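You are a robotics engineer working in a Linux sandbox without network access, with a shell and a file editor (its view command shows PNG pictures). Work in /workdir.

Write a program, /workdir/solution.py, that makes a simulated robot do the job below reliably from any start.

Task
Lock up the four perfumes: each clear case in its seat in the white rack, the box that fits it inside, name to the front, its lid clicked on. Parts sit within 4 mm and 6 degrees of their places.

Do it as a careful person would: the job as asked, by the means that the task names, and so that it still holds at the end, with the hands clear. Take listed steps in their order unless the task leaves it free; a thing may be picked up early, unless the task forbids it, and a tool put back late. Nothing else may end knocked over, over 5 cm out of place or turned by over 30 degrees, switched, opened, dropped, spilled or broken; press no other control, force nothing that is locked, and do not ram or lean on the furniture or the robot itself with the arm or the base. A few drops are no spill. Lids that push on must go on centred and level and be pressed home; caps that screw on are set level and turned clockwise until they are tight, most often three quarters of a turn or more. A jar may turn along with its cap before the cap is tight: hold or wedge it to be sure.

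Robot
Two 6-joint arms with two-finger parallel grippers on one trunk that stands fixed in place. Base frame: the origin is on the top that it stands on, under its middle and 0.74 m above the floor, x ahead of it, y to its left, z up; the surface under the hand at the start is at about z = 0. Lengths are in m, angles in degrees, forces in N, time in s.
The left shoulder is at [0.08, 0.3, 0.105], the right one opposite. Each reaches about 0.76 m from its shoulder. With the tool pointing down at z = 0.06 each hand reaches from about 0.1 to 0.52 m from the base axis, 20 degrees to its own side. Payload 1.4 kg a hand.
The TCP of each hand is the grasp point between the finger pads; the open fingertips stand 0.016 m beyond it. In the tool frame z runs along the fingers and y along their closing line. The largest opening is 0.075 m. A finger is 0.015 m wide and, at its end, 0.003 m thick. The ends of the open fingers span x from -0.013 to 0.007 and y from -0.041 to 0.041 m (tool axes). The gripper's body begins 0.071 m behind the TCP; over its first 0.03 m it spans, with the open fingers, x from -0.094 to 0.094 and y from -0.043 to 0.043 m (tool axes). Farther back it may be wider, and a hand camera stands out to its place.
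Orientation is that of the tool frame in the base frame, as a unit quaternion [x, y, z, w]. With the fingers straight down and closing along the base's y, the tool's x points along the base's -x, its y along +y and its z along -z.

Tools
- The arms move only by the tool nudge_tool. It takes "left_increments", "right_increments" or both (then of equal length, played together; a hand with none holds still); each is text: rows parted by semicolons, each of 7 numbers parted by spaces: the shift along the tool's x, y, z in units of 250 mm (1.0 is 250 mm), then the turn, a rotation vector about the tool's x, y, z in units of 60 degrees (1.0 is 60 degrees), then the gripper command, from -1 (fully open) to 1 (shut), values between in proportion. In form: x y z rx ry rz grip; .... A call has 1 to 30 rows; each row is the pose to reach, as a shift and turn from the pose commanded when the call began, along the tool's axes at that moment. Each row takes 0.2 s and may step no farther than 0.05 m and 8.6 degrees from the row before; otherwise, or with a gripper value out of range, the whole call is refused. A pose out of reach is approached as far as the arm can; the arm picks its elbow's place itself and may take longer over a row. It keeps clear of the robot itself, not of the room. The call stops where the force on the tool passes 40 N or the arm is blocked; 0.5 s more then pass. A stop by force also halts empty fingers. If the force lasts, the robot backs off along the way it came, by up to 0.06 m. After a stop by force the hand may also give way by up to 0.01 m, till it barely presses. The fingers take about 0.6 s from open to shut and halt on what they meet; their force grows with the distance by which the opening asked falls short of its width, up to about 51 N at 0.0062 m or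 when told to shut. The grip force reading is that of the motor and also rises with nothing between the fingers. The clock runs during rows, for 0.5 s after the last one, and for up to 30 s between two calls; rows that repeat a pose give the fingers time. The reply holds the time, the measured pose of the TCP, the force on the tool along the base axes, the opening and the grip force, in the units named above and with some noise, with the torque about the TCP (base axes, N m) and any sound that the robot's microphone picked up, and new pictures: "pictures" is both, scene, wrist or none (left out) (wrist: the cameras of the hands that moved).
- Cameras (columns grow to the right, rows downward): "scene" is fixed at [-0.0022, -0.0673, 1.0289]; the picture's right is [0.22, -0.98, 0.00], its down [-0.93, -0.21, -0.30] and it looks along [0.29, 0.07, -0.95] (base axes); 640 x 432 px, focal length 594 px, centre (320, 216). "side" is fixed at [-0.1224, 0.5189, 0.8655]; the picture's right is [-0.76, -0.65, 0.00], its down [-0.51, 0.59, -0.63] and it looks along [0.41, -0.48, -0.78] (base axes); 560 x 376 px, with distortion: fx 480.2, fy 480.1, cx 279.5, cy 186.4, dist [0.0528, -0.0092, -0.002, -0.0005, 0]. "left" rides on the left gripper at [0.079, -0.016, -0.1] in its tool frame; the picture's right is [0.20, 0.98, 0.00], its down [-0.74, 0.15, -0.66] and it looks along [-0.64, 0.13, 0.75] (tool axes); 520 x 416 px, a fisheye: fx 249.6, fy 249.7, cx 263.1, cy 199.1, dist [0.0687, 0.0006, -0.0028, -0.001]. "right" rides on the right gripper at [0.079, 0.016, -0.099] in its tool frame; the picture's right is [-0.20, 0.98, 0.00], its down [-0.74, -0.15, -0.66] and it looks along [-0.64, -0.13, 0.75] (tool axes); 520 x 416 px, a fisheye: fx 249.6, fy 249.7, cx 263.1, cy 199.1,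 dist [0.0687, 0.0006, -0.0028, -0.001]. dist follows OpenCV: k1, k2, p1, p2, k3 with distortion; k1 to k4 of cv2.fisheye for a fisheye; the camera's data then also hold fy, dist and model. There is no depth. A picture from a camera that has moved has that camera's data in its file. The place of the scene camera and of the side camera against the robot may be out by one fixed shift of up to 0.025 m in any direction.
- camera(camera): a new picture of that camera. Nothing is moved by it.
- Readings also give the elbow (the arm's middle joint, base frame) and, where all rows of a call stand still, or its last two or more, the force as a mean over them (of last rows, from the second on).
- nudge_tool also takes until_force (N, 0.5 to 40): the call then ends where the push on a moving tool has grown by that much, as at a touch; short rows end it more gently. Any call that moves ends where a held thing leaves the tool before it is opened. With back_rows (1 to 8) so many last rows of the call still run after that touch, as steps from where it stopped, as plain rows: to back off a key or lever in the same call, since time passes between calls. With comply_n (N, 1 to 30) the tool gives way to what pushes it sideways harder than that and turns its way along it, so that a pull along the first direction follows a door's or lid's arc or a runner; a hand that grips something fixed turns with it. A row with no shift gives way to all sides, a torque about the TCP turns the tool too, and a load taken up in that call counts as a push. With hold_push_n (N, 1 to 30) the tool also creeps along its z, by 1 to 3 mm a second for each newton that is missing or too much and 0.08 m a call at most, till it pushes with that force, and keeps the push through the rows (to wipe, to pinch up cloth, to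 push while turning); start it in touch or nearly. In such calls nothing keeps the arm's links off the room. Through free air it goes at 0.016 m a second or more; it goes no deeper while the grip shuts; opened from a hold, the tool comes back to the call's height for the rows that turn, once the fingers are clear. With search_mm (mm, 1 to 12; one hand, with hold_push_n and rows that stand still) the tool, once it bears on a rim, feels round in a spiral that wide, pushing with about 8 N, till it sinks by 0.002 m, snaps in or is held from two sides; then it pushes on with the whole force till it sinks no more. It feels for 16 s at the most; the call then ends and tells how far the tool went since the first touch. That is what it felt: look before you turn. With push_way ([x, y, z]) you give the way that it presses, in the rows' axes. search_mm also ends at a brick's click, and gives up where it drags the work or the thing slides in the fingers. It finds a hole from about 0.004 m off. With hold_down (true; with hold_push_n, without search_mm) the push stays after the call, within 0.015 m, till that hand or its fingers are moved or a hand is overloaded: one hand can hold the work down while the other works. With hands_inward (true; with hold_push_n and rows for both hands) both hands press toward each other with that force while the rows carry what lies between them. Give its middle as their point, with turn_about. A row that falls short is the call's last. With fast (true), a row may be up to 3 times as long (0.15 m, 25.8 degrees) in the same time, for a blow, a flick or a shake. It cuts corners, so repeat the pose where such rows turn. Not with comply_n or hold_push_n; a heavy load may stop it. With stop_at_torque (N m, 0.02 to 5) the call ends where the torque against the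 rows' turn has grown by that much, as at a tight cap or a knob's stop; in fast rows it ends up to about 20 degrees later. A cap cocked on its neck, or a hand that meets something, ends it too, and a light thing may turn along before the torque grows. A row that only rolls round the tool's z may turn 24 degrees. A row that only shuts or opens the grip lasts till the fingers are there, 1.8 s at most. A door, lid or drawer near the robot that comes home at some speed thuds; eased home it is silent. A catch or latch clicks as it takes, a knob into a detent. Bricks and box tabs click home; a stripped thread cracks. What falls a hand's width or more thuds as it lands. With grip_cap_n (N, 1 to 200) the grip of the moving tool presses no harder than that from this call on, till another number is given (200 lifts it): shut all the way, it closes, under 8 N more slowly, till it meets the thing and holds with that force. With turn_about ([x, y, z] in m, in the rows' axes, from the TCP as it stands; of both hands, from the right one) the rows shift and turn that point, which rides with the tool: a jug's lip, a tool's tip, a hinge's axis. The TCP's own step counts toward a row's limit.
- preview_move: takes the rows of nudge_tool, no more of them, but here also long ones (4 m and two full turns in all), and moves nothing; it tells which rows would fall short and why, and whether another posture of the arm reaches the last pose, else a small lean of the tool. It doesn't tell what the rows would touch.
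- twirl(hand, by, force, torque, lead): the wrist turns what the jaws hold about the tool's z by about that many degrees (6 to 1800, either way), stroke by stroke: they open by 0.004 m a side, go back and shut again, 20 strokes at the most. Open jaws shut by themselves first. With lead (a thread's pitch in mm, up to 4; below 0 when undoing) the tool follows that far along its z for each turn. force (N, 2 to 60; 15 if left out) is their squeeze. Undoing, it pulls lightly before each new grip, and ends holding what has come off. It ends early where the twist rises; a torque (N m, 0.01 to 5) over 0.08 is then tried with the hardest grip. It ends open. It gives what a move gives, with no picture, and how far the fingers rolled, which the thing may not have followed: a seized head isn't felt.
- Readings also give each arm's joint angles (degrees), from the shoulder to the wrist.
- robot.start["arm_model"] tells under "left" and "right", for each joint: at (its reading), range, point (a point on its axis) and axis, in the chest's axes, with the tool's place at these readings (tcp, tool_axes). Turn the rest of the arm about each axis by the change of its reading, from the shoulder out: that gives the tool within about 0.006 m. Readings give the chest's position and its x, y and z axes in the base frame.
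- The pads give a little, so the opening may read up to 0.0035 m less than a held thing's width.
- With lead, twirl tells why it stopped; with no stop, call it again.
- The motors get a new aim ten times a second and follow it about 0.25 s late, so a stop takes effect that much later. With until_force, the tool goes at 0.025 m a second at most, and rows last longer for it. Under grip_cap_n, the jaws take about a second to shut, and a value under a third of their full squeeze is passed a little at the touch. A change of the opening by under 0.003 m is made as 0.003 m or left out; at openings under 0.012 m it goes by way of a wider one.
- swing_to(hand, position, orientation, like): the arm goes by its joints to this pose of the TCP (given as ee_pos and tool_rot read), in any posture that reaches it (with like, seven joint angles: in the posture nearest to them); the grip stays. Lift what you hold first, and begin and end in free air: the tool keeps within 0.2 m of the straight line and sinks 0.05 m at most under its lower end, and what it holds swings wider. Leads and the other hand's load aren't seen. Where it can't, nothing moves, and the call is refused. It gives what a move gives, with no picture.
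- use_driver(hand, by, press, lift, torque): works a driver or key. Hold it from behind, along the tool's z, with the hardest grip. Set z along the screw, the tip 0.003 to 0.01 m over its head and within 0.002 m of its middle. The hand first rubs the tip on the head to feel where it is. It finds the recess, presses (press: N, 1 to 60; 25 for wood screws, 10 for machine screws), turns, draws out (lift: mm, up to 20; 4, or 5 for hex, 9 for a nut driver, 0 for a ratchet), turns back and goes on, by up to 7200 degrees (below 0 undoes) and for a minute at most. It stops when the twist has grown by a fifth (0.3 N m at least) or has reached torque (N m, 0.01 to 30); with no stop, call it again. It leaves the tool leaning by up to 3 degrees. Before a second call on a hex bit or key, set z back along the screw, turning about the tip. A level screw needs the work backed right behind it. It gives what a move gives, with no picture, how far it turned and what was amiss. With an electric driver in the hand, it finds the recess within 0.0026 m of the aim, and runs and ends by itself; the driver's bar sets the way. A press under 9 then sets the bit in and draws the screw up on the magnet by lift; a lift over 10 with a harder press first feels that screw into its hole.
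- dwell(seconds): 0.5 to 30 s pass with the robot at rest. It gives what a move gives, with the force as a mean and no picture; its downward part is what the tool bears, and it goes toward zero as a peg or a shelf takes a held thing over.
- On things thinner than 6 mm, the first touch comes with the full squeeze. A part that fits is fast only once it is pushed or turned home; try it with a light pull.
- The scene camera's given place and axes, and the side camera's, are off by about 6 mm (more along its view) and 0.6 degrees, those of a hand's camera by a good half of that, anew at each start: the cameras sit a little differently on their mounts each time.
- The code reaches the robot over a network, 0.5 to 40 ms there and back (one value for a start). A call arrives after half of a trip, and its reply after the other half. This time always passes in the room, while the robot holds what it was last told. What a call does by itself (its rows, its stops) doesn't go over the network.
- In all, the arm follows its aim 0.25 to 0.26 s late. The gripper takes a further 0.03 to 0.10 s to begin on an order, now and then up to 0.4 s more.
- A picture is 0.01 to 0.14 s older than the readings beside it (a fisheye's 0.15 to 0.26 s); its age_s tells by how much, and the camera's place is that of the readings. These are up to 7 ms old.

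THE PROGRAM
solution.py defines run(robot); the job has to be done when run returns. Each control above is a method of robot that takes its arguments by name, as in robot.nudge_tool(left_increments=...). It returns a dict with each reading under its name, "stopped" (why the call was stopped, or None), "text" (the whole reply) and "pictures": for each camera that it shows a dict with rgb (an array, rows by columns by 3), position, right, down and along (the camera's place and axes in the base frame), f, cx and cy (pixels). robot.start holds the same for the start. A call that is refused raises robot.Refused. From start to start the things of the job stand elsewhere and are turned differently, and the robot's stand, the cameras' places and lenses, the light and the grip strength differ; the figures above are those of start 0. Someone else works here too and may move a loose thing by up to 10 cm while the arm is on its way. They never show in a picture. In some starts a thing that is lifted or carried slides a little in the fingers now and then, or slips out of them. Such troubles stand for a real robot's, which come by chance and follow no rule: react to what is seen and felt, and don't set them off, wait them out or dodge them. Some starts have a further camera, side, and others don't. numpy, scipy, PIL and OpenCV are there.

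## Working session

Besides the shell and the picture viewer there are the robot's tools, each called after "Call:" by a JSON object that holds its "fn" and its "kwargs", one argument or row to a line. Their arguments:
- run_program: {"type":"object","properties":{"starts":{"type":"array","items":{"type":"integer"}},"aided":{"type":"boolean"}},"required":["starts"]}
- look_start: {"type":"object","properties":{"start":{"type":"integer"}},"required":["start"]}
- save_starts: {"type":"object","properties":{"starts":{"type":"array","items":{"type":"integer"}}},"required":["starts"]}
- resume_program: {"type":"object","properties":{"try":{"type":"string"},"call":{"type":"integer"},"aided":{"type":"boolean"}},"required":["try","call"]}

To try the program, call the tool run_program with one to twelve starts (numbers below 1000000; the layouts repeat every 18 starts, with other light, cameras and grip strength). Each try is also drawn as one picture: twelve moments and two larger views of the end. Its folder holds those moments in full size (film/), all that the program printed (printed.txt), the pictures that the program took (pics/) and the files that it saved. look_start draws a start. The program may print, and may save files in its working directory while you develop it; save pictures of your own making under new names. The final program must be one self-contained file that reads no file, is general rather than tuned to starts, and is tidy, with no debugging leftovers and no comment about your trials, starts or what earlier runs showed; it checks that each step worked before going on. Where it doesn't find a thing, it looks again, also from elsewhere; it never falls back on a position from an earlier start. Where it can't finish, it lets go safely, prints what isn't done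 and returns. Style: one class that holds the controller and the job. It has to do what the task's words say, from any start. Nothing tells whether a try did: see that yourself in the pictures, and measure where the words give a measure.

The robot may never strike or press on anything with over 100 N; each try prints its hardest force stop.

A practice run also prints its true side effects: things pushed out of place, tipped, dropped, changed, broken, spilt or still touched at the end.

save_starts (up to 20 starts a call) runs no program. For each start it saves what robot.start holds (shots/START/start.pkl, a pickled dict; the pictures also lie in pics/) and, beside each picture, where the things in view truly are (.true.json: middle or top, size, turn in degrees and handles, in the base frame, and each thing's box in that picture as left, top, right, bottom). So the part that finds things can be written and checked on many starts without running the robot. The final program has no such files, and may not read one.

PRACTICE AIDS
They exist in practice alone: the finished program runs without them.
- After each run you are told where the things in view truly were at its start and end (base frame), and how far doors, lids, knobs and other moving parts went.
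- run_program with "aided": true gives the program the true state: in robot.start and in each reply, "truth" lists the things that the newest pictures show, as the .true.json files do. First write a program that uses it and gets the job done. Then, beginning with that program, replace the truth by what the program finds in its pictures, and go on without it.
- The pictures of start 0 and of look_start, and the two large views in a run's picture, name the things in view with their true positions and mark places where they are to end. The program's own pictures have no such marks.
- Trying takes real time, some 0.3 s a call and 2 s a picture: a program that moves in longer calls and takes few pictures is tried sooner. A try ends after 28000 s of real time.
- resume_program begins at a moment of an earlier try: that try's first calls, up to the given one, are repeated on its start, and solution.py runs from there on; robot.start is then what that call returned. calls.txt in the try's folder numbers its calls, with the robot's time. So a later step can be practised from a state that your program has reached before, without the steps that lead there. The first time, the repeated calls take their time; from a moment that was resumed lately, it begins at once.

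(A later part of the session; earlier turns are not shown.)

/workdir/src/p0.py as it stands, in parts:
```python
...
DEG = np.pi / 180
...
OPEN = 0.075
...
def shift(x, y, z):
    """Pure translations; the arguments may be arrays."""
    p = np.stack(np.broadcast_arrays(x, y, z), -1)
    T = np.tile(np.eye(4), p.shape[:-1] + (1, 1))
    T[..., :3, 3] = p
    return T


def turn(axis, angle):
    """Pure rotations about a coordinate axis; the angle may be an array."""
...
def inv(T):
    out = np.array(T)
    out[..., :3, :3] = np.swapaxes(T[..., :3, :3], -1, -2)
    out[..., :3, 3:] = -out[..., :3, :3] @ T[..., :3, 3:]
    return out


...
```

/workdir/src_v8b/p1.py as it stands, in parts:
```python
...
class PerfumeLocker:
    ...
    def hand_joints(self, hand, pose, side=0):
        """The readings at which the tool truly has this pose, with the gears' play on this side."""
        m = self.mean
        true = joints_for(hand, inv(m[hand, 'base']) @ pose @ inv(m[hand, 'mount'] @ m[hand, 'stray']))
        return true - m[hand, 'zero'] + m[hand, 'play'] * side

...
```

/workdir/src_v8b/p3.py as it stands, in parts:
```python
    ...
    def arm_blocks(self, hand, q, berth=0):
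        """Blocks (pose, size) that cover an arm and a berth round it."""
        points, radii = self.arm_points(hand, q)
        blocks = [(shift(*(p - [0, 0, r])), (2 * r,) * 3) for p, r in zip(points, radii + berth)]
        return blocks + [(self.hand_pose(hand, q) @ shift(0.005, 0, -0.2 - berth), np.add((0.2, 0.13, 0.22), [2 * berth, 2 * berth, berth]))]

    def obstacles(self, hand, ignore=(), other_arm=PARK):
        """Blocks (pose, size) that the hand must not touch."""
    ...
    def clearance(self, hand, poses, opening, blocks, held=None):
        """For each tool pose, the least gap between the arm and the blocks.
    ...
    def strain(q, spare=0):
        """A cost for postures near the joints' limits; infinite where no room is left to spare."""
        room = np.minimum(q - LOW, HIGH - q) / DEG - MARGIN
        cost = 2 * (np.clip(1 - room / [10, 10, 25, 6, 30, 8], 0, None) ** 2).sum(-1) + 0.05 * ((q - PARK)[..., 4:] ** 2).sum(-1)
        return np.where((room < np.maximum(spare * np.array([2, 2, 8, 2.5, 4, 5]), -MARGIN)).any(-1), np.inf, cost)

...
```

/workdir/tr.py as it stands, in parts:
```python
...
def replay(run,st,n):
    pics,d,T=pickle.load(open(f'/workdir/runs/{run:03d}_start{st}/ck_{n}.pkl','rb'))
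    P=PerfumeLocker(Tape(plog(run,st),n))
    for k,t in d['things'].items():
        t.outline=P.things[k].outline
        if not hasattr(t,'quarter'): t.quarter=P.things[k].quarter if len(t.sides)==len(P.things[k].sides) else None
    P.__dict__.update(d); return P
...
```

```bash
cd /workdir && cat src/p5*
```

```text
    # ------------------------------------------------------------------ looking

    def look(self, hand, thing):
        """Takes a picture and tells whether the thing shows near where it is expected.

        Other things that are plainly gone from their places on the table count as lost.
        """
        self.loosen(thing.name, self.slack(thing) / 10)
        picture = self.picture(hand)
        for name, fit in self.track(picture, [thing.name]).items():
            other, enough = self.things[name], 150 if name == 'rack' else 50
            if other.parent is None and other.setbacks < 2 and fit is not None and fit.count >= enough and fit.quality < 0.3:
                other.found = False
            elif other.kind == 'case' and other.done:
                self.confine(other)
        return thing.name in picture.used

    def confine(self, case):
        """Draws what is believed of a seated case back into the room that its seat leaves it."""
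        pose, room = self.mean[case.name], spread([0.001, 0.001, 0.0005], [0.4, 0.4, 1.5])
        error = to_twist(inv(self.goal(case)[1] @ turn(2, np.pi * (pose[0, 0] < 0))) @ pose) / room
        J = np.eye(len(self.cov))[self.slot[case.name]] / room[:, None]
        beyond = np.abs(error) > 1
        self.correct(3 * J[beyond], 3 * (0.7 * np.sign(error) - error)[beyond])

    def lost(self):
        return [t for t in self.things.values() if not t.found and t.setbacks < PATIENCE]

    def watch(self, hand, thing):
        """Looks at a thing before working with it, and breaks off if something is amiss."""
        if not self.look(hand, thing):
            thing.found, thing.bad_grip = (True, True) if thing.parent in SIDE else (False, False)
            raise Trouble('it is not where it should be')
        if self.lost():
            raise Trouble(f'the {self.lost()[0].name} has been moved')

    def face(self, point, wish):
        """Turns a camera on a point, from a direction that costs little by wish. Returns its hand."""
        for hand, arm in self.arms.items():
            if arm.held:
                self.travel(hand, PARK)
        hand, q = self.viewpoint(point, wish)
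        self.travel(OTHER[hand], PARK)
        self.travel(hand, q)
        return hand

    def bearing(self, hand, point):
        """The direction from a point to the hand's camera."""
        return unit((self.pose(hand) @ self.arms[hand].camera)[:3, 3] - point)

    def assist(self, thing):
        """Brings the free hand's camera to where it looks at the held thing across the other camera's view."""
        point = self.pose(thing.name)[:3, 3] - [0, 0, 0.025]
        own = unit(self.bearing(thing.parent, point)[:2])
        self.travel(*self.viewpoint(point, lambda way: 3 * np.abs(way[:, :2] @ own) + 4 * way[:, 2]))

    def survey(self, jitter):
        """Looks over the table with both hands."""
        pictures = []
        for hand in SIDE:
            self.follow(hand, [joints_for(hand, shift(-0.01, 0, 0.06) @ self.pose(hand) @ turn(1, -10 * DEG)), PARK])
        for hand in SIDE:
            taken = []
            for q in SURVEY + self.random.uniform(-jitter, jitter, SURVEY.shape) * [1, 0, 0, 1, 1, 2]:
                self.follow(hand, [q])
                taken.append(self.picture(hand))
            self.follow(hand, [PARK])
            self.find_fingers(taken)
            pictures += [taken[k] for k in (4, 2, 3, 5, 1, 0)]
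        self.read_survey(pictures)

    def search(self, thing):
        """Looks for a lost thing from more and more places round where it was last, but not among the testers."""
        thing.setbacks += 1
        for hand, arm in self.arms.items():
            self.travel(hand, raised(arm.q, 0.5))
            if arm.held is None and arm.opening < OPEN - 0.005:
                self.set_opening(hand, OPEN)
        pictures, directions, border = [], [np.zeros(3)], self.clutter + 0.04 * (thing.kind == 'case')
        x, y = np.clip(self.pose(thing.name)[:2, 3], (0.15, -0.45), (0.55, min(border, 0.45)))
        for radius in (0.15, 0.22, 0.3, 0.45):
            area = (max(x - radius, 0.03), min(x + radius, 0.7), max(y - radius, -0.62), min(y + radius, border))
            for angle in self.random.uniform(0, 6.3) + np.arange(3) * 120 * DEG:
                point = np.array([x, y, 0.02]) + (radius - 0.15) * np.array([np.cos(angle), np.sin(angle), 0])
                point = np.clip(point, (0.15, -0.45, 0), (0.55, 0.45, 1))
                hand = self.face(point, lambda way: sameness(way, directions))
                pictures.append(self.picture(hand))
                directions.append(self.bearing(hand, point))
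                self.track(pictures[-1])
            if self.find_lost(thing, pictures, area):
                break
        else:
            thing.setbacks += 5
            raise Trouble(f'the {thing.name} is not to be found')
        if thing.kind in SIZES:
            self.inspect(thing)
            self.clutter = max(self.clutter, self.pose(thing.name)[1, 3] + 0.06)
            thing.done = thing.kind != 'lid' and self.in_place(thing)
            if thing.done:
                self.attach(thing.name, self.goal(thing)[0])

    def inspect(self, thing):
        """Looks at the marked faces of a thing till it is sure which way round it is."""
        directions = [np.zeros(3)]
        while self.orient(thing) < 1 and len(directions) < 5:
            pose = self.pose(thing.name) @ shift(0, 0, thing.size[2] / 2)
            normal = pose[:3, 1 if thing.kind == 'box' else 2]
            hand = self.face(pose[:3, 3], lambda way: sameness(way, directions) - 5 * np.abs(way @ normal))
            self.track(self.picture(hand), [thing.name])
            directions.append(self.bearing(hand, pose[:3, 3]))

    def in_place(self, thing):
        """Whether a thing has gone all the way in; the walls round it then hold it to its place."""
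        parent, pose, _ = self.goal(thing)
        top = shift(0, 0, thing.size[2])
        errors = [to_twist(inv(self.pose(parent) @ pose @ turn(2, half * np.pi) @ top) @ self.pose(thing.name) @ top)
                  for half in self.halves(thing)]
        return (np.abs(errors) < spread([0.01, 0.01, 0.005], [7, 7, 15])).all(1).any()

    def recheck(self, thing):
        """Looks from several sides at a thing that should be in its place. If it isn't, it is loose or lost.

        A filled case is judged by its box, which shows better and is askew if the case has been tipped.
        """
        (case, box), directions, score = self.mates(thing), [np.zeros(3)], 0
        witness = box if box.parent == case.name else case
        top = (self.pose(witness.name) @ [0, 0, witness.size[2], 1])[:3]
        self.loosen(case.name, spread(0.003, 4))
        thing.setbacks += 0.5
        while abs(score) < 15 and len(directions) < 5:
            hand = self.face(top, lambda way: sameness(way, directions))
            thing.found = True
            fit = self.track(self.picture(hand), [witness.name])[witness.name]
            score += 0 if fit is None else (fit.quality - 0.55) * fit.count
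            directions.append(self.bearing(hand, top))
        witness.found = score > 0
        for part in (witness, case):
            part.done = part.found and self.in_place(part)
            if not part.done:
                self.attach(part.name, None)

    # ------------------------------------------------------------------ the job

    def pick(self, thing, step):
        """Grips a thing and lifts it. Tells whether it did; a thing that stands otherwise needs a new plan."""
        hand, arm, expected = step.hand, self.arms[step.hand], self.pose(thing.name)
        back = BACK if np.isfinite(self.reach_cost(hand, step.tool, 0, 0)) else LEAST_BACK
        blocks, stations = self.obstacles(hand, [thing.name]), self.stations(step.tool, 0, back)
        openings = np.minimum(step.width + np.array([0.03, 0.024, 0.018, 0.012]), OPEN)
        self.set_opening(hand, next((o for o in openings if self.clearance(hand, stations, o, blocks).min() > 0.006), openings[-1]))
        self.travel(hand, self.hand_joints(hand, stations[1]))
        self.watch(hand, thing)
        self.orient(thing)
        if np.linalg.norm(to_twist(inv(expected) @ self.pose(thing.name)) / spread(0.012, 10)) > 1:
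            return False
        hold, opening = inv(expected) @ step.tool @ shift(0, -arm.centre, 0), arm.opening
        if opening - step.width < 0.01:
            self.straddle(hand, thing, hold)
        else:
            self.glide(hand, self.pose(thing.name) @ hold @ shift(0, 0, -min(back, 0.035)), self.pose(thing.name) @ hold, step=0.007)
        if not -0.0035 < self.set_opening(hand, 0, grip_cap_n=GRIP[thing.kind]) - step.width < 0.006:
            thing.found = False
            self.set_opening(hand, opening)
            self.glide(hand, self.pose(hand) @ shift(0, 0, -BACK))
            raise Trouble('the grip missed')
        self.take(hand, thing)
        self.glide(hand, shift(0, 0, self.rise(thing)) @ self.pose(hand))
        arm.opening = self.reply[hand + '_grip_width']
        closing = np.abs(self.mean[thing.name] @ thing.sides)[:, 1, :3].argmax(1)
        misfit = np.abs(thing.size[closing] - SQUASH - arm.opening)
        thing.marks -= 20 * (misfit > misfit.min())
        thing.bad_grip = misfit.min() > 0.002
        self.orient(thing)
        if self.look(hand, thing):
            arm.centre += 0.6 * ((self.mean[thing.name] @ [0, 0, thing.size[2] / 2, 1])[1] - arm.centre)
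        return True

    def straddle(self, hand, thing, hold):
        """Lowers the open fingers round a thing that barely fits between them, to the pose hold in its frame."""
        grip = self.pose(thing.name) @ hold
        level = inv(grip) @ shift(*grip[:3, 3]) @ turn(2, np.arctan2(-grip[0, 1], grip[1, 1]))

        def target(height):
            return self.pose(thing.name) @ hold @ level @ shift(0, 0, height)

        self.glide(hand, shift(0, 0, 0.032) @ grip)
        for trim in range(3):
            self.watch(hand, thing)
            if self.settle(hand, level, target(0.018), 0.012, (0.2, 1, 0, 0.02, 0.005, 0.02), 0.0004) < 0.0006 and trim:
                break
        lag = self.lower(hand, level, target(0.009))
        if lag > 0.009 or self.lower(hand, level, target(-lag)) > lag + 0.006:
            self.lower(hand, level, target(0.035), pace=0.015)
            raise Trouble('the fingers do not pass')

    def take(self, hand, thing):
        """Notes that the fingers have shut on a thing, which squares and centres it between them."""
        self.attach(thing.name, hand)
        self.arms[hand].held = thing.name
        pose = self.mean[thing.name]
        axis = pose[:3, np.abs(pose[1, :3]).argmax()]
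        pose = from_twist(np.r_[0, 0, 0, np.cross(axis, [0, np.sign(axis[1]), 0])]) @ pose
        self.mean[thing.name] = shift(0, self.arms[hand].centre - (pose @ [0, 0, thing.size[2] / 2, 1])[1], 0) @ pose
        self.loosen(thing.name, adjoint(inv(pose)) * spread([0.001, 0.002, 0.001], [1, 0.7, 1]))

    def release(self, hand, thing, parent, pose):
        """Lets go of a thing that will then have this pose in its parent's frame, and draws back."""
        arm = self.arms[hand]
        arm.held = None
        self.reset(thing.name, parent, pose, np.zeros(6))
        self.loosen(thing.name, self.slack(thing))
        self.set_opening(hand, min(arm.opening + 0.013, OPEN))
        self.glide(hand, self.pose(hand) @ shift(0, 0, -BACK))

    def drag(self, thing):
        """Draws a thing to where there is more room, with the shut fingertips pressed lightly on its top."""
        hand, tool, way = self.plan_drag(thing)
        above, pressed = shift(0, 0, 0.03) @ tool, shift(0, 0, -0.008) @ tool
        self.travel(OTHER[hand], PARK)
        self.set_opening(hand, 0, grip_cap_n=GRIP['box'])
        self.travel(hand, self.hand_joints(hand, above))
        self.watch(hand, thing)
        thing.found = False
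        self.glide(hand, pressed, way @ pressed, way @ above, step=0.004)

    def put_down(self, hand, thing, stand):
        """Sets the held thing down on the table."""
        thing.stand = None
        self.travel(hand, self.hand_joints(hand, shift(0, 0, 0.03) @ stand @ inv(self.mean[thing.name])))
        self.look(hand, thing)
        if self.lost():
            raise Trouble(f'the {self.lost()[0].name} has been moved')
        tool, points = stand @ inv(self.mean[thing.name]), self.hand_points(self.arms[hand].opening)
        body = points[points[:, 2] < -0.03]
        height = max(-0.003, (0.005 + body[:, 3] - apply(tool, body[:, :3])[:, 2]).max())
        if height > 0.008:
            raise Trouble('it has turned in the fingers')
        self.glide(hand, shift(0, 0, height + 0.013) @ tool, shift(0, 0, height) @ tool, step=0.005)
        thing.fallen = stand[2, 2] < 0.9
        self.release(hand, thing, None, stand)

    def insert(self, hand, thing, half):
        """Puts the held thing in its place and checks that it is there."""
        arm, (parent, pose, depth) = self.arms[hand], self.goal(thing)
        pose, hold = pose @ turn(2, half * np.pi), self.mean[thing.name]
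        entry = LID_OVERLAP if thing.kind == 'lid' else depth
        gap, tolerance, levers = depth - entry + 0.01, TOLERANCE[thing.kind], (1, 1, 0, 0.015, 0.015, thing.size[0] / 2)

        def target(height):
            return self.pose(parent) @ shift(0, 0, height) @ pose

        def tool(height):
            return target(height) @ inv(self.mean[thing.name])

        def height():
            return (inv(target(0)) @ self.pose(thing.name))[2, 3]

        def hover(rise):
            return self.landing(hand, self.mean[thing.name], target(entry + gap + rise), self.hand_joints(hand, tool(entry)))[2]

        def press(force):
            self.push(hand, self.pose(thing.name)[:3, 3], np.array([0, 0, -force]))

        def enter(hop, helped):
            """Lines the thing up, a hop aside, and lowers it. Tells whether it went in."""
            aside = shift(*(hop @ unit(self.mean[thing.name][:2, :2])), 0)
            for trim in range(3):
                self.watch(hand, thing)
                if np.linalg.norm(to_twist(inv(hold) @ self.mean[thing.name]) / spread(0.006, 5)) > 1:
                    raise Trouble('it has slid in the fingers')
                if helped:
                    self.look(OTHER[hand], thing)
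                if trim == 0:
                    self.follow(hand, [hover(0)], pace=0.02)
                if self.settle(hand, self.mean[thing.name], target(entry) @ aside, gap, levers, tolerance) < 2 * tolerance and trim:
                    break
            self.lower(hand, self.mean[thing.name], target(entry - 0.009))
            if height() > entry - 0.0035:
                press(8)
                self.look(OTHER[hand] if helped else hand, thing)
            if height() < entry - 0.0035:
                return True
            self.lower(hand, self.mean[thing.name], target(entry + gap + 0.005), pace=0.015)
            self.loosen(parent, self.slack(self.things[parent]) / 3)
            return False

        def seat():
            """Takes the thing that has entered all the way home. A box is let go where the fingers reach the rim."""
            if thing.kind == 'lid':
                for force in (8, 16, 24, 31):
                    press(force)
                    if self.snapped:
                        return
                raise Trouble('it does not click')
            fingers = apply(inv(self.mean[thing.name]), self.hand_points(arm.opening)[:, :3])
            rest = max(depth + 0.006 - fingers[:, 2].min(), -0.001)
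            x = y = 0
            if thing.kind == 'box':  # its foot trails sideways on the long way down; the last stretch makes up for that
                self.glide(hand, tool(rest + 0.015), step=0.008)
                x, y = np.clip((target(0) - self.pose(thing.name))[:2, 3], -0.0025, 0.0025)
            self.glide(hand, shift(x, y, 0) @ tool(rest), step=0.003)
            if height() > rest + 0.004:
                press(8)
            if height() > rest + 0.005:
                raise Trouble('it sticks')

        self.snapped = False
        self.travel(hand, hover(0.012))
        try:
            helped = False
            for tries, hop in enumerate(HOPS):
                if not helped and (tries or thing.kind == 'lid' or thing.setbacks > 1):
                    self.loosen(parent, self.slack(self.things[parent]) / 2)
                    helped = self.attempt(self.assist, thing)
                if enter(np.array(hop), helped):
                    break
            else:
                thing.bad_grip, self.things[parent].found = True, False
                raise Trouble('it does not go in')
            self.attempt(self.travel, OTHER[hand], PARK)
            seat()
        except Trouble:
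            if arm.held is None or not (thing.kind == 'lid' and self.snapped):
                if arm.held and height() < depth + 0.008:
                    self.glide(hand, tool(depth + 0.02), step=0.005)
                raise
        thing.done = thing.kind == 'lid'
        self.release(hand, thing, parent, pose)
        if thing.kind == 'box':
            self.loosen(parent, self.slack(self.things[parent]))
        if not thing.done:
            thing.found = thing.done = self.look(hand, thing) and self.in_place(thing)

    def handle(self, thing):
        """Brings a thing to its place, or to where it can be gripped better."""
        if self.lost():
            return (self.recheck if self.lost()[0].parent else self.search)(self.lost()[0])
        thing.setbacks += 0.5
        if thing.parent not in SIDE:
            self.inspect(thing)
            step = self.plan(thing)
            if step is None:
                return self.drag(thing)
            thing.stand = step.stand
            self.travel(OTHER[step.hand], PARK)
            if not self.pick(thing, step):
                return
        thing.bad_grip |= thing.setbacks > PATIENCE or not self.due(thing)  # it is then set down on the table
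        step = self.plan(thing)
        self.travel(OTHER[step.hand], PARK)
        if step.stand is None:
            self.insert(step.hand, thing, step.half)
        else:
            self.put_down(step.hand, thing, step.stand)

    def due(self, thing):
        """Whether the parts of its set that come before a thing are in their places."""
        kinds = list(SIZES)
        return all(self.things[f'{SETS[thing.index]} {kind}'].done for kind in kinds[:kinds.index(thing.kind)])

    def next_thing(self):
        """The thing to work on: one in a hand, else cases, then boxes, then lids. What gives trouble waits."""
        names = [f'{name} case' for name in SETS[::-1]] + [f'{name} {kind}' for kind in ('box', 'lid') for name in SETS]
        things = [self.things[name] for name in names]
        for thing in things:
            if thing.parent in SIDE:
                return thing if thing.setbacks < PATIENCE + 5 else None
        ready = [t for t in things if not t.done and t.setbacks < PATIENCE and self.due(t) and self.reply['t'] < LONGEST]
        return min(ready, key=lambda t: t.setbacks // 6, default=None)

    def attempt(self, step, *arguments):
        """Runs a step and tells whether it went without trouble."""
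        try:
            step(*arguments)
            return True
        except (Trouble, self.robot.Refused, ValueError) as trouble:
            print(f"{getattr(arguments[0], 'name', step.__name__)}: {trouble}")
            return False

    def run(self):
        if any(self.attempt(self.survey, jitter * DEG) for jitter in (0, 6, 10)):
            for _ in range(ROUNDS):
                while thing := self.next_thing():
                    if not self.attempt(self.handle, thing):
                        thing.setbacks += 0.5
                for thing in self.things.values():
                    thing.setbacks = min(thing.setbacks, 2)  # what was given up may be easier now that the rest is done
        for hand in SIDE:
            self.attempt(self.travel, hand, PARK)
        for thing in self.things.values():
            if thing.kind in SIZES and not thing.done:
                print(f'Not done: the {thing.name} is not in its place.')


def run(robot):
    PerfumeLocker(robot).run()

    # ------------------------------------------------------------------ the job

    def look(self, hand, *things):
        """Takes a picture and tells whether these things show where they are expected, give or take a little."""
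        slack = {t.name: spread(0.002, 2.5) if t.parent else spread([0.003, 0.003, 0], [0, 0, 3]) for t in things}
        for thing in things:
            self.loosen(thing.name, slack[thing.name] / 8)
        picture = self.picture(hand)
        fits = self.track(picture, slack)
        return all(self.convincing(t, fits.get(t.name)) for t in things)

    def survey(self):
        pictures = []
        for hand in SIDE:
            self.follow(hand, [joints_for(hand, shift(-0.01, 0, 0.06) @ self.pose(hand) @ turn(1, -10 * DEG)), PARK])
        for hand in SIDE:
            taken = []
            for q in SURVEY:
                self.follow(hand, [q])
                taken.append(self.picture(hand))
            self.follow(hand, [PARK])
            pictures += [taken[k] for k in (4, 2, 3, 5, 1, 0)]
        now = {hand: (arm.q, arm.side) for hand, arm in self.arms.items()}
        self.read_survey(pictures)
        for hand, (q, side) in now.items():
            self.recall(SimpleNamespace(hand=hand, q=q, side=side))
        self.clutter = max(self.pose(t.name)[1, 3] for t in self.things.values() if t.kind == 'case' and t.found) + 0.08

    def pick(self, thing, option):
        """Grips a thing and lifts it."""
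        hand, arm, width = option.hand, self.arms[option.hand], option.grasp.width
        expected = self.pose(thing.name)
        blocks = self.obstacles(hand, [thing.name])
        openings = np.minimum(width + np.array([0.03, 0.024, 0.018, 0.012]), OPEN)
        stations = self.stations(option.pick, 0)
        self.set_opening(hand, next((o for o in openings if self.clearance(hand, stations, o, blocks).min() > 0.006), openings[-1]))
        self.travel(hand, self.hand_joints(hand, stations[1]))
        if not self.look(hand, thing):
            thing.found = False
            raise Trouble('not where it was')
        if thing.kind == 'box':
            self.orient(thing)
        change = to_twist(inv(expected) @ self.pose(thing.name))
        if np.linalg.norm(change / spread(0.012, 10)) > 1:
            raise Trouble('it stands otherwise')
        grip = self.pose(thing.name) @ inv(expected) @ option.pick @ shift(0, -arm.centre, 0)
        self.glide(hand, grip @ shift(0, 0, -0.035), grip, step=0.007)
        found = self.set_opening(hand, 0, grip_cap_n=GRIP[thing.kind]) + SQUASH
        other = thing.size[:2].sum() - width
        if near_square(thing) and thing.kind != 'box' and abs(found - other) < min(abs(found - width), 0.002):
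            self.set_opening(hand, found + 0.014)
            self.glide(hand, self.pose(hand) @ shift(0, 0, -0.045))
            self.relabel(thing, turn(2, np.pi / 2))
            self.unsettle(thing.name, 0.003, 3)
            raise Trouble('it stands otherwise')
        if abs(found - width) > 0.003:
            raise Trouble('the grip missed')
        self.attach(thing.name, hand)
        arm.held = thing.name
        pose = self.mean[thing.name]
        axis = pose[:3, np.abs(pose[1, :3]).argmax()]
        about = shift(0, pose[1, 3] + pose[1, 2] * thing.size[2] / 2, 0)
        level = from_twist(np.r_[0, 0, 0, np.cross(axis, [0, np.sign(axis[1]), 0])])
        pose = level @ pose
        self.mean[thing.name] = shift(0, arm.centre - pose[1, 3] - pose[1, 2] * thing.size[2] / 2, 0) @ pose
        self.loosen(thing.name, spread(0.002, 1.5))
        self.glide(hand, shift(0, 0, 0.03) @ self.pose(hand))
        if not self.look(hand, thing):
            raise Trouble('not seen in the hand')
        pose = self.mean[thing.name]
        arm.centre += 0.7 * (pose[1, 3] + pose[1, 2] * thing.size[2] / 2 - arm.centre)

    def release(self, hand, thing, parent):
        """Lets go of a thing and draws back."""
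        arm = self.arms[hand]
        self.attach(thing.name, parent)
        arm.held = None
        self.set_opening(hand, min(arm.opening + SQUASH + 0.012, OPEN))
        self.glide(hand, self.pose(hand) @ shift(0, 0, -0.045))

    def put_down(self, hand, thing, spot):
        """Stands the held thing on the table."""
        self.travel(hand, self.hand_joints(hand, shift(0, 0, 0.03) @ spot @ inv(self.mean[thing.name])))
        if not self.look(hand, thing):
            raise Trouble('not seen in the hand')
        tool = spot @ inv(self.mean[thing.name])
        self.glide(hand, shift(0, 0, 0.01) @ tool, shift(0, 0, -0.003) @ tool, step=0.005)
        self.release(hand, thing, None)
        self.reset(thing.name, None, spot, np.zeros(6))
        self.unsettle(thing.name, 0.004, 3)

    def insert(self, hand, thing, half):
        """Puts the held thing in its place."""
        arm, (parent, pose, depth) = self.arms[hand], self.goal(thing)
        pose = pose @ turn(2, half * np.pi)
        entry = LID_OVERLAP if thing.kind == 'lid' else depth
        gap, tolerance = depth - entry + 0.01, TOLERANCE[thing.kind]

        def target(height):
            return self.pose(parent) @ shift(0, 0, height) @ pose

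        def height():
            return (inv(target(0)) @ self.pose(thing.name))[2, 3]

        def hover(rise):
            q = self.hand_joints(hand, target(entry) @ inv(self.mean[thing.name]))
            return self.landing(hand, target(entry + gap + rise), q)[2]

        self.travel(hand, hover(0.012))
        for attempt in range(4):
            for round in range(3):
                if not self.look(hand, thing):
                    raise Trouble('not seen in the hand')
                if round == 0:
                    self.follow(hand, [hover(0)], pace=0.02)
                if self.settle(hand, target(entry), gap, tolerance) < 2 * tolerance and round:
                    break
            self.follow(hand, [self.landing(hand, target(entry - 0.007))[2]], pace=0.006, halt=False)
            self.look(hand, thing)
            if height() > entry - 0.0035:
                self.push(hand, self.pose(thing.name)[:3, 3], np.array([0, 0, -8]))
                self.look(hand, thing)
            if height() < entry - 0.0035:
                break
            self.follow(hand, [self.landing(hand, target(entry + gap + 0.005))[2]], pace=0.02)
        else:
            raise Trouble('it does not go in')
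        rest = -0.001
        if thing.kind == 'box':
            fingers = apply(inv(self.mean[thing.name]), self.hand_points(arm.opening)[:, :3])
            rest = max(depth + 0.002 - fingers[:, 2].min(), 0)
        self.glide(hand, target(rest) @ inv(self.mean[thing.name]), step=0.008 if thing.kind == 'box' else 0.003)
        if thing.kind == 'lid':
            self.clicked = False
            for force in (8, 15, 22, 30):
                self.push(hand, self.pose(thing.name)[:3, 3], np.array([0, 0, -force]))
                self.look(hand, thing)
                if self.clicked:
                    break
        elif height() > rest + 0.005:
            raise Trouble('it sticks')
        self.release(hand, thing, parent)
        self.reset(thing.name, parent, pose, spread([0.001, 0.001, 0.0003], [0.3, 0.3, 1.5]))
        self.look(hand, thing)
        thing.done = True

    def handle(self, thing):
        """Brings a thing to its place, or to where it can be gripped better."""
        if thing.kind == 'box':
            self.orient(thing)
        option = self.plan(thing)
        if not np.isfinite(option.cost):
            raise Trouble('out of reach')
        for hand in SIDE:
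            if hand != option.hand:
                self.travel(hand, PARK)
        self.pick(thing, option)
        if option.spot is None:
            self.insert(option.hand, thing, option.half)
        else:
            self.put_down(option.hand, thing, option.spot)

    def run(self):
        self.survey()
        order = [f'{name} case' for name in SETS[::-1]] + [f'{name} {kind}' for kind in ('box', 'lid') for name in SETS]
        for name in order:
            if 'tall' in name: continue
            for _ in range(4):
                if not self.things[name].done:
                    try:
                        self.handle(self.things[name])
                    except Trouble as trouble:
                        print('TROUBLE', name, trouble)
                        if str(trouble) != 'it stands otherwise':
                            return
        for hand in SIDE:
            self.travel(hand, PARK)


def run(robot):
    PerfumeLocker(robot).run()
```

```bash
cd /workdir && grep -n "def viewpoint" -A32 src/p3.py src/p4.py | cut -c1-190; cat build.py; ./dbg.sh 44 559 2>/dev/null | sed -n 1,200p | grep -n -i "no place" -B8 -A4 | cut -c1-200 | head -70
```

```text
src/p3.py:278:    def viewpoint(self, point, wish):
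src/p3.py-279-        """A free hand and its readings for a good view of a point; wish gives the cost of directions from there.
src/p3.py-280-
src/p3.py-281-        The other arm is taken to be parked, unless it holds something; then it is left room to lower that.
src/p3.py-282-        """
src/p3.py-283-        options = []
src/p3.py-284-        for hand, arm in self.arms.items():
src/p3.py-285-            if arm.held is None:
src/p3.py-286-                other = self.arms[OTHER[hand]]
src/p3.py-287-                blocks = self.obstacles(hand, (), other.q if other.held else PARK)
src/p3.py-288-                if other.held:
src/p3.py-289-                    berth = 0.03 + 0.003 * self.things[other.held].setbacks
src/p3.py-290-                    blocks += self.arm_blocks(OTHER[hand], other.q + np.array([0, 7, 2, 0, 0, 0]) * DEG, berth)
src/p3.py-291-                azimuth, roll, slant, far = self.random.uniform([0, 0, 0.2, 0], [6.3, 6.3, 1.15, 1], (6000, 4)).T
src/p3.py-292-                distance = 0.2 + 0.3 * far ** 2
src/p3.py-293-                cameras = shift(*point) @ turn(2, azimuth) @ turn(0, np.pi - slant) @ turn(2, roll) @ shift(0, 0, -distance)
src/p3.py-294-                tools = cameras @ turn(0, -18 * DEG) @ inv(arm.camera)
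src/p3.py-295-                q = self.hand_joints(hand, tools)
src/p3.py-296-                cost = self.strain(q) + wish(unit(cameras[:, :3, 3] - point)) + 0.2 * np.abs(q - arm.q).max(1) + 5 * distance
src/p3.py-297-                k = np.flatnonzero(np.isfinite(cost) & (tools[:, 2, 3] > 0.16) & (cameras[:, 2, 3] > 0.17))
src/p3.py-298-                k = k[np.argsort(cost[k])[:400]]
src/p3.py-299-                if len(k):
src/p3.py-300-                    k = k[self.clearance(hand, tools[k], OPEN, blocks) > 0.025][:40]
src/p3.py-301-                for j in k:
src/p3.py-302-                    near = point + 0.25 * (cameras[j, :3, 3] - point)
src/p3.py-303-                    options.append((cost[j] + 2 * ~self.unhidden(cameras[j, :3, 3], near[None], None)[0], hand, q[j]))
src/p3.py-304-        if not options:
src/p3.py-305-            raise Trouble('no place to look from')
src/p3.py-306-        return min(options, key=lambda o: o[0])[1:]
src/p3.py-307-
src/p3.py-308-    def route(self, hand, end):
src/p3.py-309-        """A free path in the joints from where the arm is to the readings end."""
src/p3.py-310-        arm = self.arms[hand]
import sys
parts=sys.argv[1].split(','); out=sys.argv[2] if len(sys.argv)>2 else '/workdir/solution.py'
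s=''.join(open(f'/workdir/src/{p}.py').read() for p in parts)
if 'dev' in parts:
    s=s.replace("quality=matched.mean(), count=len(matched))","quality=matched.mean(), count=len(matched), edges=edges, error=error, weight=share, peak=peak)")
    s=s.replace("inner=inner[shown],","inner=inner[shown], index=np.flatnonzero(shown),")
open(out,'w').write(s)
21-[62 182s] pic 21 r rack:98/69 *sqc:96/112
22-[65 193s] pic 22 r rack:95/173 *sqc:87/109 EST[-2.7 1.1 33.9] TRUE[-2.4 1.9 34. ] y0 t3/0
23-[66 193s] pic 23 l rack:98/188 tac:17/57! *sqc:78/117 EST[-2.4 1. 34. ] TRUE[-2.4 1.9 34. ] y0 t3/0
24-[69 201s] settle [-0.7 -2.5] -> [-0.4 0.1 0.2 -0. -0.1] n 2 h 10.3
25-[70 201s] pic 24 r rack:92/158 *sqc:88/109 EST[-0.7 0.9 24.4] TRUE[-0.4 1.8 24. ] y0 t2/0
26-[70 201s] TROUBLE squat case Trouble('the tall case has been moved')
27-[70 201s] SEARCH tall case [246.6 306.8 0. ]
28-[75 219s] view 25 left [239.7 241.3 278.7]
29:[76 219s] TROUBLE squat case Trouble('no place to look from')
30-[76 219s] SEARCH tall case [246.6 306.8 0. ]
31-[78 224s] view 26 left [227.1 191.5 258. ]
32:[79 224s] TROUBLE squat case Trouble('no place to look from')
33-[79 224s] SEARCH tall case [246.6 306.8 0. ]
34:[80 227s] TROUBLE squat case Trouble('no place to look from')
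35-[80 227s] SEARCH tall case [246.6 306.8 0. ]
36:[81 228s] TROUBLE squat case Trouble('no place to look from')
37-[81 228s] SEARCH tall case [246.6 306.8 0. ]
38-[84 238s] view 27 left [120.4 341.9 250.2]
39-[86 240s] view 28 left [97.3 332.3 247.3]
40-[89 248s] view 29 left [229.6 221.8 275.5]
```

```bash
cd /workdir && ls runs/044_start559 | head -40; cat src/dev2.py | cut -c1-200 | head -95; sed -n 1,80p src/p3.py | cut -c1-190
```

```text
calls.txt
ck_105.pkl
ck_131.pkl
ck_150.pkl
ck_175.pkl
ck_189.pkl
ck_211.pkl
ck_235.pkl
ck_253.pkl
ck_273.pkl
ck_30.pkl
ck_308.pkl
ck_33.pkl
ck_337.pkl
ck_361.pkl
ck_40.pkl
ck_54.pkl
ck_70.pkl
ck_76.pkl
ck_79.pkl
ck_80.pkl
ck_81.pkl
ck_90.pkl
dbg.txt
film
film.png
log.pkl
pics
printed.txt
solution.py
states.pkl

import os as _os
np.set_printoptions(precision=1,suppress=True,linewidth=200)
TRUTH={}; MM=spread(.001,1)
def _wrap(name,before=None,after=None):
    fn=getattr(PerfumeLocker,name,None)
    if fn is None: return
    def w(s,*a,**k):
        if before: before(s,*a,**k)
        r=fn(s,*a,**k)
        if after: after(s,r,*a,**k)
        return r
    setattr(PerfumeLocker,name,w)
def _sn(n): return n[:2]+n.split()[-1][0] if ' ' in n else n[:4]
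_OUT=[]
def _say(s,*a): print('[%d %.0fs]'%(s.robot.n,s.reply['t']),*a,file=_OUT[0],flush=True)
def _state(s): return {k:v for k,v in s.__dict__.items() if k not in('robot','survey') and k[0]!='_'}
def _ck(s,*a,**k): _pk.dump((s.robot.pics,_state(s),TRUTH),open('ck_%d.pkl'%s.robot.n,'wb'))
_wrap('handle',before=_ck)
def _pl(s,o,t):
    if o is None: return _say(s,'NO PLAN',t.name)
    g=inv(s.mean[t.name]) if t.parent in SIDE else inv(s.pose(t.name))@o.tool
    if t.parent not in SIDE or (o.stand is None)!=(t.stand is None) or o.stand is not None and not np.allclose(o.stand,t.stand):
        _say(s,'PLAN' if t.parent not in SIDE else ' REPLAN',t.name,o.hand,'w%d t%d half%d'%(o.width*1000,round(np.arctan2(-g[2,0],-g[2,2])/DEG),o.half),'at',s.pose(t.name)[:3,3]*1000,'up%.1f'%s.pose(
_wrap('plan',after=_pl)
_wrap('search',before=lambda s,t:_say(s,'SEARCH',t.name,s.pose(t.name)[:3,3]*1000),after=lambda s,r,t:_say(s,' FOUND',t.name,(s.pose(t.name)@[0,0,t.size[2]/2,1])[:3]*1000,'up%.1f'%s.pose(t.name)[2,2],
_wrap('lower',after=lambda s,r,h,*a,**k:s.arms[h].held or _say(s,' lower short %.1f'%(r*1000),'F',np.array(s.reply[h+'_force'])))
_wrap('plan_drag',after=lambda s,r,t:_say(s,'DRAG',t.name,r[0],r[1][:3,3]*1000,'z',r[1][:3,2],'way',r[2][:3,3]*1000))
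_wrap('find_fingers',before=lambda s,p:setattr(s,'_cam',s.arms[p[0].hand].camera),after=lambda s,r,p:_say(s,'FINGERS',(s._cam-s.arms[p[0].hand].camera)[:3,3]*1000))
_wrap('recheck',after=lambda s,r,t:_say(s,' RECHECK',t.name,t.found,t.done))
_wrap('face',after=lambda s,h,*a:_say(s,' view',s.robot.pics+1,h,(s.pose(h)@s.arms[h].camera)[:3,3]*1000))
_wrap('survey',after=lambda s,r,j:_say(s,'SURVEY missing',[t.name for t in s.lost()],'marks',[round(s.orient(t),1) for t in s.things.values() if t.kind=='box']))
def _tb(s,p,slack=()):
    s._before={n:s.relative(p.hand,n)[0] for n,t in s.things.items() if t.found}
    TRUTH.update(tmap(s.robot.last.get('truth',[])))
    if slack and 'inner' not in p.cues:
        d=_state(s); d['things']={n:SimpleNamespace(**{k:v for k,v in t.__dict__.items() if k!='outline'}) for n,t in s.things.items()}; d.pop('reply')
        with open('states.pkl','ab') as f: _pk.dump((s.robot.pics,s.robot.n,d,slack),f)
def _true(s,n):
    t=s.things[n]; par,pose,depth=s.goal(t); TRUTH.update(tmap(s.robot.last.get('truth',[])))
    if n not in TRUTH or par not in TRUTH: return ''
    a,b=TRUTH[n],TRUTH[par]; R=turn(2,-b['yaw']*DEG)[:3,:3]
    if par!='rack' and R[1,0]<0: R=turn(2,np.pi)[:3,:3]@R
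    v=R@(np.array(a['centre'])-b['centre'])+[0,0,(s.things[par].size[2]-t.size[2])/2]-pose[:3,3]
    if np.abs(v[:2]).max()>.03: return ''
    P=s.pose(par); P=P@turn(2,np.pi) if P[1,0]>0 else P
    e=(inv(P@pose)@s.pose(n)@shift(0,0,t.size[2]/2))[:3,3]-[0,0,t.size[2]/2]
    return ' EST%s TRUE%s y%d t%d/%d'%(e*1000,v*1000,(a['yaw']-b['yaw']+90)%180-90,a['tilt'],b['tilt'])
def _ta(s,fits,p,slack=()):
    if not slack: return
    out=' '.join('%s%s:%d/%d'%('*' if n in slack else '',_sn(n),f.quality*100,f.count)+('' if n in p.used else '!') for n,f in fits.items() if f is not None and (n in slack or n=='rack' or f.quality<.
    for n in slack:
        out+=' d%s'%(to_twist(inv(s._before[n])@s.relative(p.hand,n)[0])/MM)
        if s.things[n].kind in SIZES: out+=_true(s,n)
    _say(s,' pic',s.robot.pics,p.hand[0],out)
_wrap('track',_tb,_ta)
_wrap('set_opening',after=lambda s,r,h,o,**k:o==0 and _say(s,' grip %.1f f%.1f centre %.1f'%(r*1000,s.reply[h+'_finger_force'],s.arms[h].centre*1000)))
def _sb(s,h,c,target,*a): s._e0=s.landing(h,c,target)[0]/MM; s._n0=s.robot.n
def _sa(s,r,h,c,target,*a):
    e,J,q=s.landing(h,c,target); _say(s,' settle',s._e0[:2],'->',(e/MM)[[0,1,3,4,5]],'n',s.robot.n-s._n0,'h %.1f'%((s.arms[h].q-q)[1]*J[2,1]*1000))
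_wrap('settle',_sb,_sa)
def _rel(s,h):
    n=s.arms[h].held
    if not n: return ''
    par,pose,depth=s.goal(s.things[n]); T=inv(s.pose(par)@pose)@s.pose(n)
    if T[0,0]<0: T=turn(2,np.pi)@T
    return to_twist(T)/MM
def _fa(s,r,h,path,pace=.1,halt=True):
    if not halt and s.arms[h].held and abs(_rel(s,h)[:2]).max()<30: _say(s,' moved F',np.array(s.reply[h+'_force']),'rel',_rel(s,h))
_wrap('follow',after=_fa)
_wrap('push',after=lambda s,r,h,pt,f:_say(s,' push',f,'rel',_rel(s,h),'clicked',s.snapped))
def _sda(s,r,h,*a,**k):
    extra=[l for l in s.reply['text'].split('\n') if not l.startswith(('t:','left_','right_','chest','left joints','right joints','stops so','head pan'))]
    if extra: _say(s,' NOTE',extra)
_wrap('send',after=_sda)
def _att(s,step,*a):
    try: step(*a); return True
    except (Trouble,s.robot.Refused,np.linalg.LinAlgError) as e:
        _say(s,'TROUBLE',getattr(a[0],'name',''),repr(e)[:150]); print('T',s.robot.n,getattr(a[0],'name',''),str(e)[:50]); return False
PerfumeLocker.attempt=_att
def run(robot):
    _OUT.append(open('dbg.txt','w')); t0=_tm.time(); rec=Rec(robot); P=PerfumeLocker(rec); TRUTH.update(tmap(robot.start.get('truth',[])))
    try:
        if robot.start.get('t',1)>0:
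            path=open('/workdir/resume.txt').read().strip(); rec.pics,d,T=_pk.load(open(path,'rb')); rec.n=int(path.split('_')[-1][:-4]); TRUTH.update(T)
            for n,t in d['things'].items(): t.outline=P.things[n].outline
            P.__dict__.update(d); P.survey=lambda j:None
        P.run()
    finally: print('calls',rec.n,'pics',rec.pics,'sim %.0f real %.0f cpu %.0f'%(P.reply['t'],_tm.time()-t0,_tm.process_time()))

    # ------------------------------------------------------------------ planning

    @staticmethod
    def hand_points(opening):
        """Points on the hand with the radius to keep round each, in tool axes."""
        points = [(0.079, 0, -0.1, 0.024), (0.04, 0, -0.125, 0.012), (0, 0, -0.125, 0.012),
                  (-0.044, 0, -0.125, 0.036), (-0.044, 0, -0.165, 0.04)]
        for s in (-1, 1):
            for z, back, thick in ((0.016, -0.007, 0.003), (0, -0.014, 0.007), (-0.016, -0.024, 0.012),
                                   (-0.033, -0.035, 0.017), (-0.052, -0.048, 0.023), (-0.071, -0.09, 0.023)):
                points += [(x, s * (opening / 2 + y), z, 0) for x in (0.007, back) for y in (0, thick)]
            points += [(x, s * 0.032, -0.085, 0.014) for x in (-0.082, -0.056, -0.03, -0.005)]
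        points += [(x, 0, -0.085, 0.014) for x in (-0.082, -0.044, -0.005)]
        return np.array(points)

    def arm_points(self, hand, q):
        """Points along the arm's links with their radii."""
        frames = chain(hand, q + self.mean[hand, 'zero'])
        local = ((1, [(0, 0, 0.09), (0, 0, 0.18), (0, 0, 0.264)], 0.05),
                 (2, [(0.07, 0, 0.06), (0.13, 0, 0.06), (0.19, 0, 0.06), (0.245, 0, 0.06)], 0.042),
                 (3, [(0.074, 0, 0), (0.074, 0, 0.04)], 0.042))
        points = np.concatenate([apply(self.mean[hand, 'base'] @ frames[k], np.array(p)) for k, p, _ in local], -2)
        return points, np.concatenate([np.full(len(p), radius) for _, p, radius in local])

    def arm_blocks(self, hand, q, berth=0):
        """Blocks (pose, size) that cover an arm and a berth round it."""
        points, radii = self.arm_points(hand, q)
        blocks = [(shift(*(p - [0, 0, r])), (2 * r,) * 3) for p, r in zip(points, radii + berth)]
        return blocks + [(self.hand_pose(hand, q) @ shift(0.005, 0, -0.2 - berth), np.add((0.2, 0.13, 0.22), [2 * berth, 2 * berth, berth]))]

    def obstacles(self, hand, ignore=(), other_arm=PARK):
        """Blocks (pose, size) that the hand must not touch."""
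        blocks = [(shift(0, 0, -1), (4, 4, 1))] + [(shift(x, y, 0), size) for x, y, size in STAND]
        blocks += self.arm_blocks(OTHER[hand], other_arm)
        blocks.append((shift(0.4, self.pose('rack')[1, 3] - 1.02, 0), (2, 1, 1)))
        blocks.append((shift(1.19, 0, 0), (1, 3, 1)))
        blocks.append((shift(0.4, self.clutter + 0.5, 0), (2, 1, 0.11)))
        blocks.append((shift(0.96, self.clutter + 0.5, 0), (1, 1, 0.28)))
        ignore = {*ignore, self.arms[hand].held} - {None}
        return blocks + [self.block(t) for t in self.things.values() if t.found and not ignore & {t.name, t.parent}]

    def clearance(self, hand, poses, opening, blocks, held=None):
        """For each tool pose, the least gap between the arm and the blocks.

        held gives the points of a thing in the hand, in tool axes.
        """
        local = self.hand_points(opening)
        if held is not None:
            local = np.vstack([local, np.pad(held, ((0, 0), (0, 1)))])
        links, link_radii = self.arm_points(hand, self.hand_joints(hand, poses))
        gap = np.full(poses.shape[:-2], 0.05)
        for points, radii in ((apply(poses, local[:, :3]), local[:, 3]), (links[..., 2:, :], link_radii[2:])):
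            flat = points.reshape(-1, 3)
            middle, reach = (flat.max(0) + flat.min(0)) / 2, np.linalg.norm(np.ptp(flat, axis=0)) / 2
            for T, size in blocks:
                if box_distance(middle, T, size) < reach + 0.1:
                    gap = np.minimum(gap, (box_distance(points, T, size) - radii).min(-1))
        return gap

    def held_points(self, hand):
        name = self.arms[hand].held
        return None if name is None else apply(self.mean[name], box_points(self.things[name].size, (4, 3, 5)))

    @staticmethod
    def strain(q, spare=0):
        """A cost for postures near the joints' limits; infinite where no room is left to spare."""
        room = np.minimum(q - LOW, HIGH - q) / DEG - MARGIN
        cost = 2 * (np.clip(1 - room / [10, 10, 25, 6, 30, 8], 0, None) ** 2).sum(-1) + 0.05 * ((q - PARK)[..., 4:] ** 2).sum(-1)
        return np.where((room < np.maximum(spare * np.array([2, 2, 8, 2.5, 4, 5]), -MARGIN)).any(-1), np.inf, cost)

    def grasps(self, thing):
        """All ways to hold a thing, as the tool's poses in its frame. The first is the present one, if it is held."""
        sink, axes, rows = {'case': 0.008, 'box': 0.004, 'lid': 0.005}[thing.kind], np.eye(3), []
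        for closing in np.flatnonzero(thing.size < 0.0725):
            for out in (sign * axes[face] for face in range(3) if face != closing for sign in (1, -1)):
                point = [0, 0, thing.size[2] / 2] + out * (thing.size / 2 - sink)
                for y in (axes[closing], -axes[closing]):
                    square = frame(np.c_[np.cross(y, -out), y, -out], point)
                    rows += [(square @ turn(1, -tilt), tilt) for tilt in np.arange(-50, 61, 5) * DEG]
```

```bash
cd /workdir && export OMP_NUM_THREADS=1 OPENBLAS_NUM_THREADS=1 && python3 build.py p0,p1,p2,p2b,p3,p4,p5 /workdir/cand.py && sed -n 1,30p tr.py | cut -c1-200; grep -n "def __init__" -A32 cand.py | cut -c1-170
```

```text
# replay from a checkpoint with the logged replies: R=replay(run,st,ck) -> P whose robot plays the log
from ts import *
class Tape:
    Refused=KeyError
    def __init__(s,L,i): s.L,s.i,s.start=L,i,load(0)
    def __getattr__(s,name):
        def call(**kw):
            s.i+=1; n,k,r=s.L[s.i]
            if n!=name or n=='camera' and k!=kw or n=='nudge_tool' and set(k)!=set(kw): raise EOFError((s.i,n,name))
            return r
        return call
def replay(run,st,n):
    pics,d,T=pickle.load(open(f'/workdir/runs/{run:03d}_start{st}/ck_{n}.pkl','rb'))
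    P=PerfumeLocker(Tape(plog(run,st),n))
    for k,t in d['things'].items():
        t.outline=P.things[k].outline
        if not hasattr(t,'quarter'): t.quarter=P.things[k].quarter if len(t.sides)==len(P.things[k].sides) else None
    P.__dict__.update(d); return P
def lostpics(run,st,n,name,count=3):
    """state after the first views of a search, with their pictures"""
    P=replay(run,st,n); L=P.robot.L; pics=[]; i=n
    while len(pics)<count:
        i+=1; nm,k,r=L[i]
        if nm=='camera': P.robot.i=i-1; pics.append(P.picture(k['camera'])); P.track(pics[-1]); pics[-1].truth=tmap(r.get('truth',[]))
        elif 'text' in r:
            P.reply=r
            for h in SIDE: P.arm_moved(h,[P.readings(h)])
    return P,pics
if __name__=='__main__':
    run,st,n=map(int,sys.argv[1:4]); name=sys.argv[4].replace('_',' '); P,pics=lostpics(run,st,n,name); t=P.things[name]
202:    def __init__(self, robot):
203-        self.robot = robot
204-        self.reply = robot.start
205-        self.random = np.random.default_rng(0)
206-        self.arms, self.things, self.snapped, self.clutter = {}, {}, False, 0.55
207-        self.mean, self.slot, self.cov = {}, {}, np.zeros((0, 0))
208-        for hand in SIDE:
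209-            q = self.readings(hand)
210-            self.arms[hand] = SimpleNamespace(
211-                q=q, aim=q.copy(), side=np.zeros(6), opening=OPEN, grip=-1.0, held=None, camera=None, white=None,
212-                adrift=False, centre=0.0, lead=np.array([BAND, BAND]) - np.array([0, 0, 0.3, 0.35, 0, 0]) * DEG)
213-            self.add_state((hand, 'zero'), np.zeros(6), np.full(6, 2 * DEG))
214-            self.add_state((hand, 'play'), np.array([0.15, 0, 0, 0.25, 0.25, 0.25]) * DEG, np.full(6, 0.1 * DEG))
215-            self.add_state((hand, 'base'), np.eye(4), spread(0.01, 0.8))
216-            self.add_state((hand, 'mount'), np.eye(4), spread(0.004, 1.5))
217-            self.add_state((hand, 'stray'), np.eye(4), self.STRAY)
218-        self.add_thing('rack', 'rack', None, RACK_SIZE)
219-        self.add_thing('leaflet', 'leaflet', None, LEAFLET_SIZE)
220-        for kind, sizes in SIZES.items():
221-            for index, size in enumerate(sizes):
222-                self.add_thing(f'{SETS[index]} {kind}', kind, index, size)
223-
224-    def add_thing(self, name, kind, index, size):
225-        """A thing's sides are the other frames that fit its outline; its marks tell how likely each of them is.
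226-
227-        Where two of its lengths are nearly the same, a quarter turn leads to another side.
228-        """
229-        thing = self.things[name] = SimpleNamespace(
230-            name=name, kind=kind, index=index, size=np.array(size), outline=self.outline(kind, size), parent=None,
231-            found=False, fallen=False, done=False, setbacks=0, stand=None, bad_grip=False)
232-        middle, axis = shift(0, 0, size[2] / 2), 1 if abs(size[0] - size[2]) < 0.005 else 2
233-        square = abs(size[0] - size[3 - axis]) < 0.005
234-        thing.sides = np.array([middle @ turn(axis, k * np.pi / 2) @ turn(0, over) @ inv(middle)
```

```bash
cd /workdir && export OMP_NUM_THREADS=1 OPENBLAS_NUM_THREADS=1 && cat > t89.py <<'E'
from tr import *
P=replay(44,559,80)
print('clutter',P.clutter,[(h,a.held,np.round(a.q/DEG)) for h,a in P.arms.items()])
hand='left'; arm=P.arms[hand]; other=P.arms['right']
point=np.array([.2466,.3068,.02])
for trial in range(3):
    blocks=P.obstacles(hand,(),other.q)+P.arm_blocks('right',other.q+np.array([0,7,2,0,0,0])*DEG,.033)
    azimuth, roll, slant, far = P.random.uniform([0, 0, 0.2, 0], [6.3, 6.3, 1.15, 1], (6000, 4)).T
    distance = 0.2 + 0.3 * far ** 2
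    cameras = shift(*point) @ turn(2, azimuth) @ turn(0, np.pi - slant) @ turn(2, roll) @ shift(0, 0, -distance)
    tools = cameras @ turn(0, -18 * DEG) @ inv(arm.camera)
    q = P.hand_joints(hand, tools)
    cost = P.strain(q)
    ok=np.isfinite(cost); hi=(tools[:, 2, 3] > 0.16) & (cameras[:, 2, 3] > 0.17)
    k=np.flatnonzero(ok&hi)
    print(ok.sum(),len(k),(P.clearance(hand,tools[k],OPEN,blocks)>.025).sum())
    for i,b in enumerate(blocks):
        n=(P.clearance(hand,tools[k],OPEN,[b])<=.025).sum()
        if n and trial==0: print('  block',i,b[0][:3,3].round(2),np.round(b[1],2),n)
E
python3 t89.py
```

```text
clutter 0.3872541780065981 [('left', None, array([ -2., -36., 111.,  81.,  94.,  95.])), ('right', 'squat case', array([  0., -39., 102.,  78.,  90.,   0.]))]Traceback (most recent call last):
  File "/workdir/t89.py", line 16, in <module>
    print(ok.sum(),len(k),(P.clearance(hand,tools[k],OPEN,blocks)>.025).sum())
                           ~~~~~~~~~~~^^^^^^^^^^^^^^^^^^^^^^^^^^^
  File "<string>", line 1001, in clearance
    return umr_maximum(a, axis, None, out, keepdims, initial, where)
ValueError: zero-size array to reduction operation maximum which has no identity
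```

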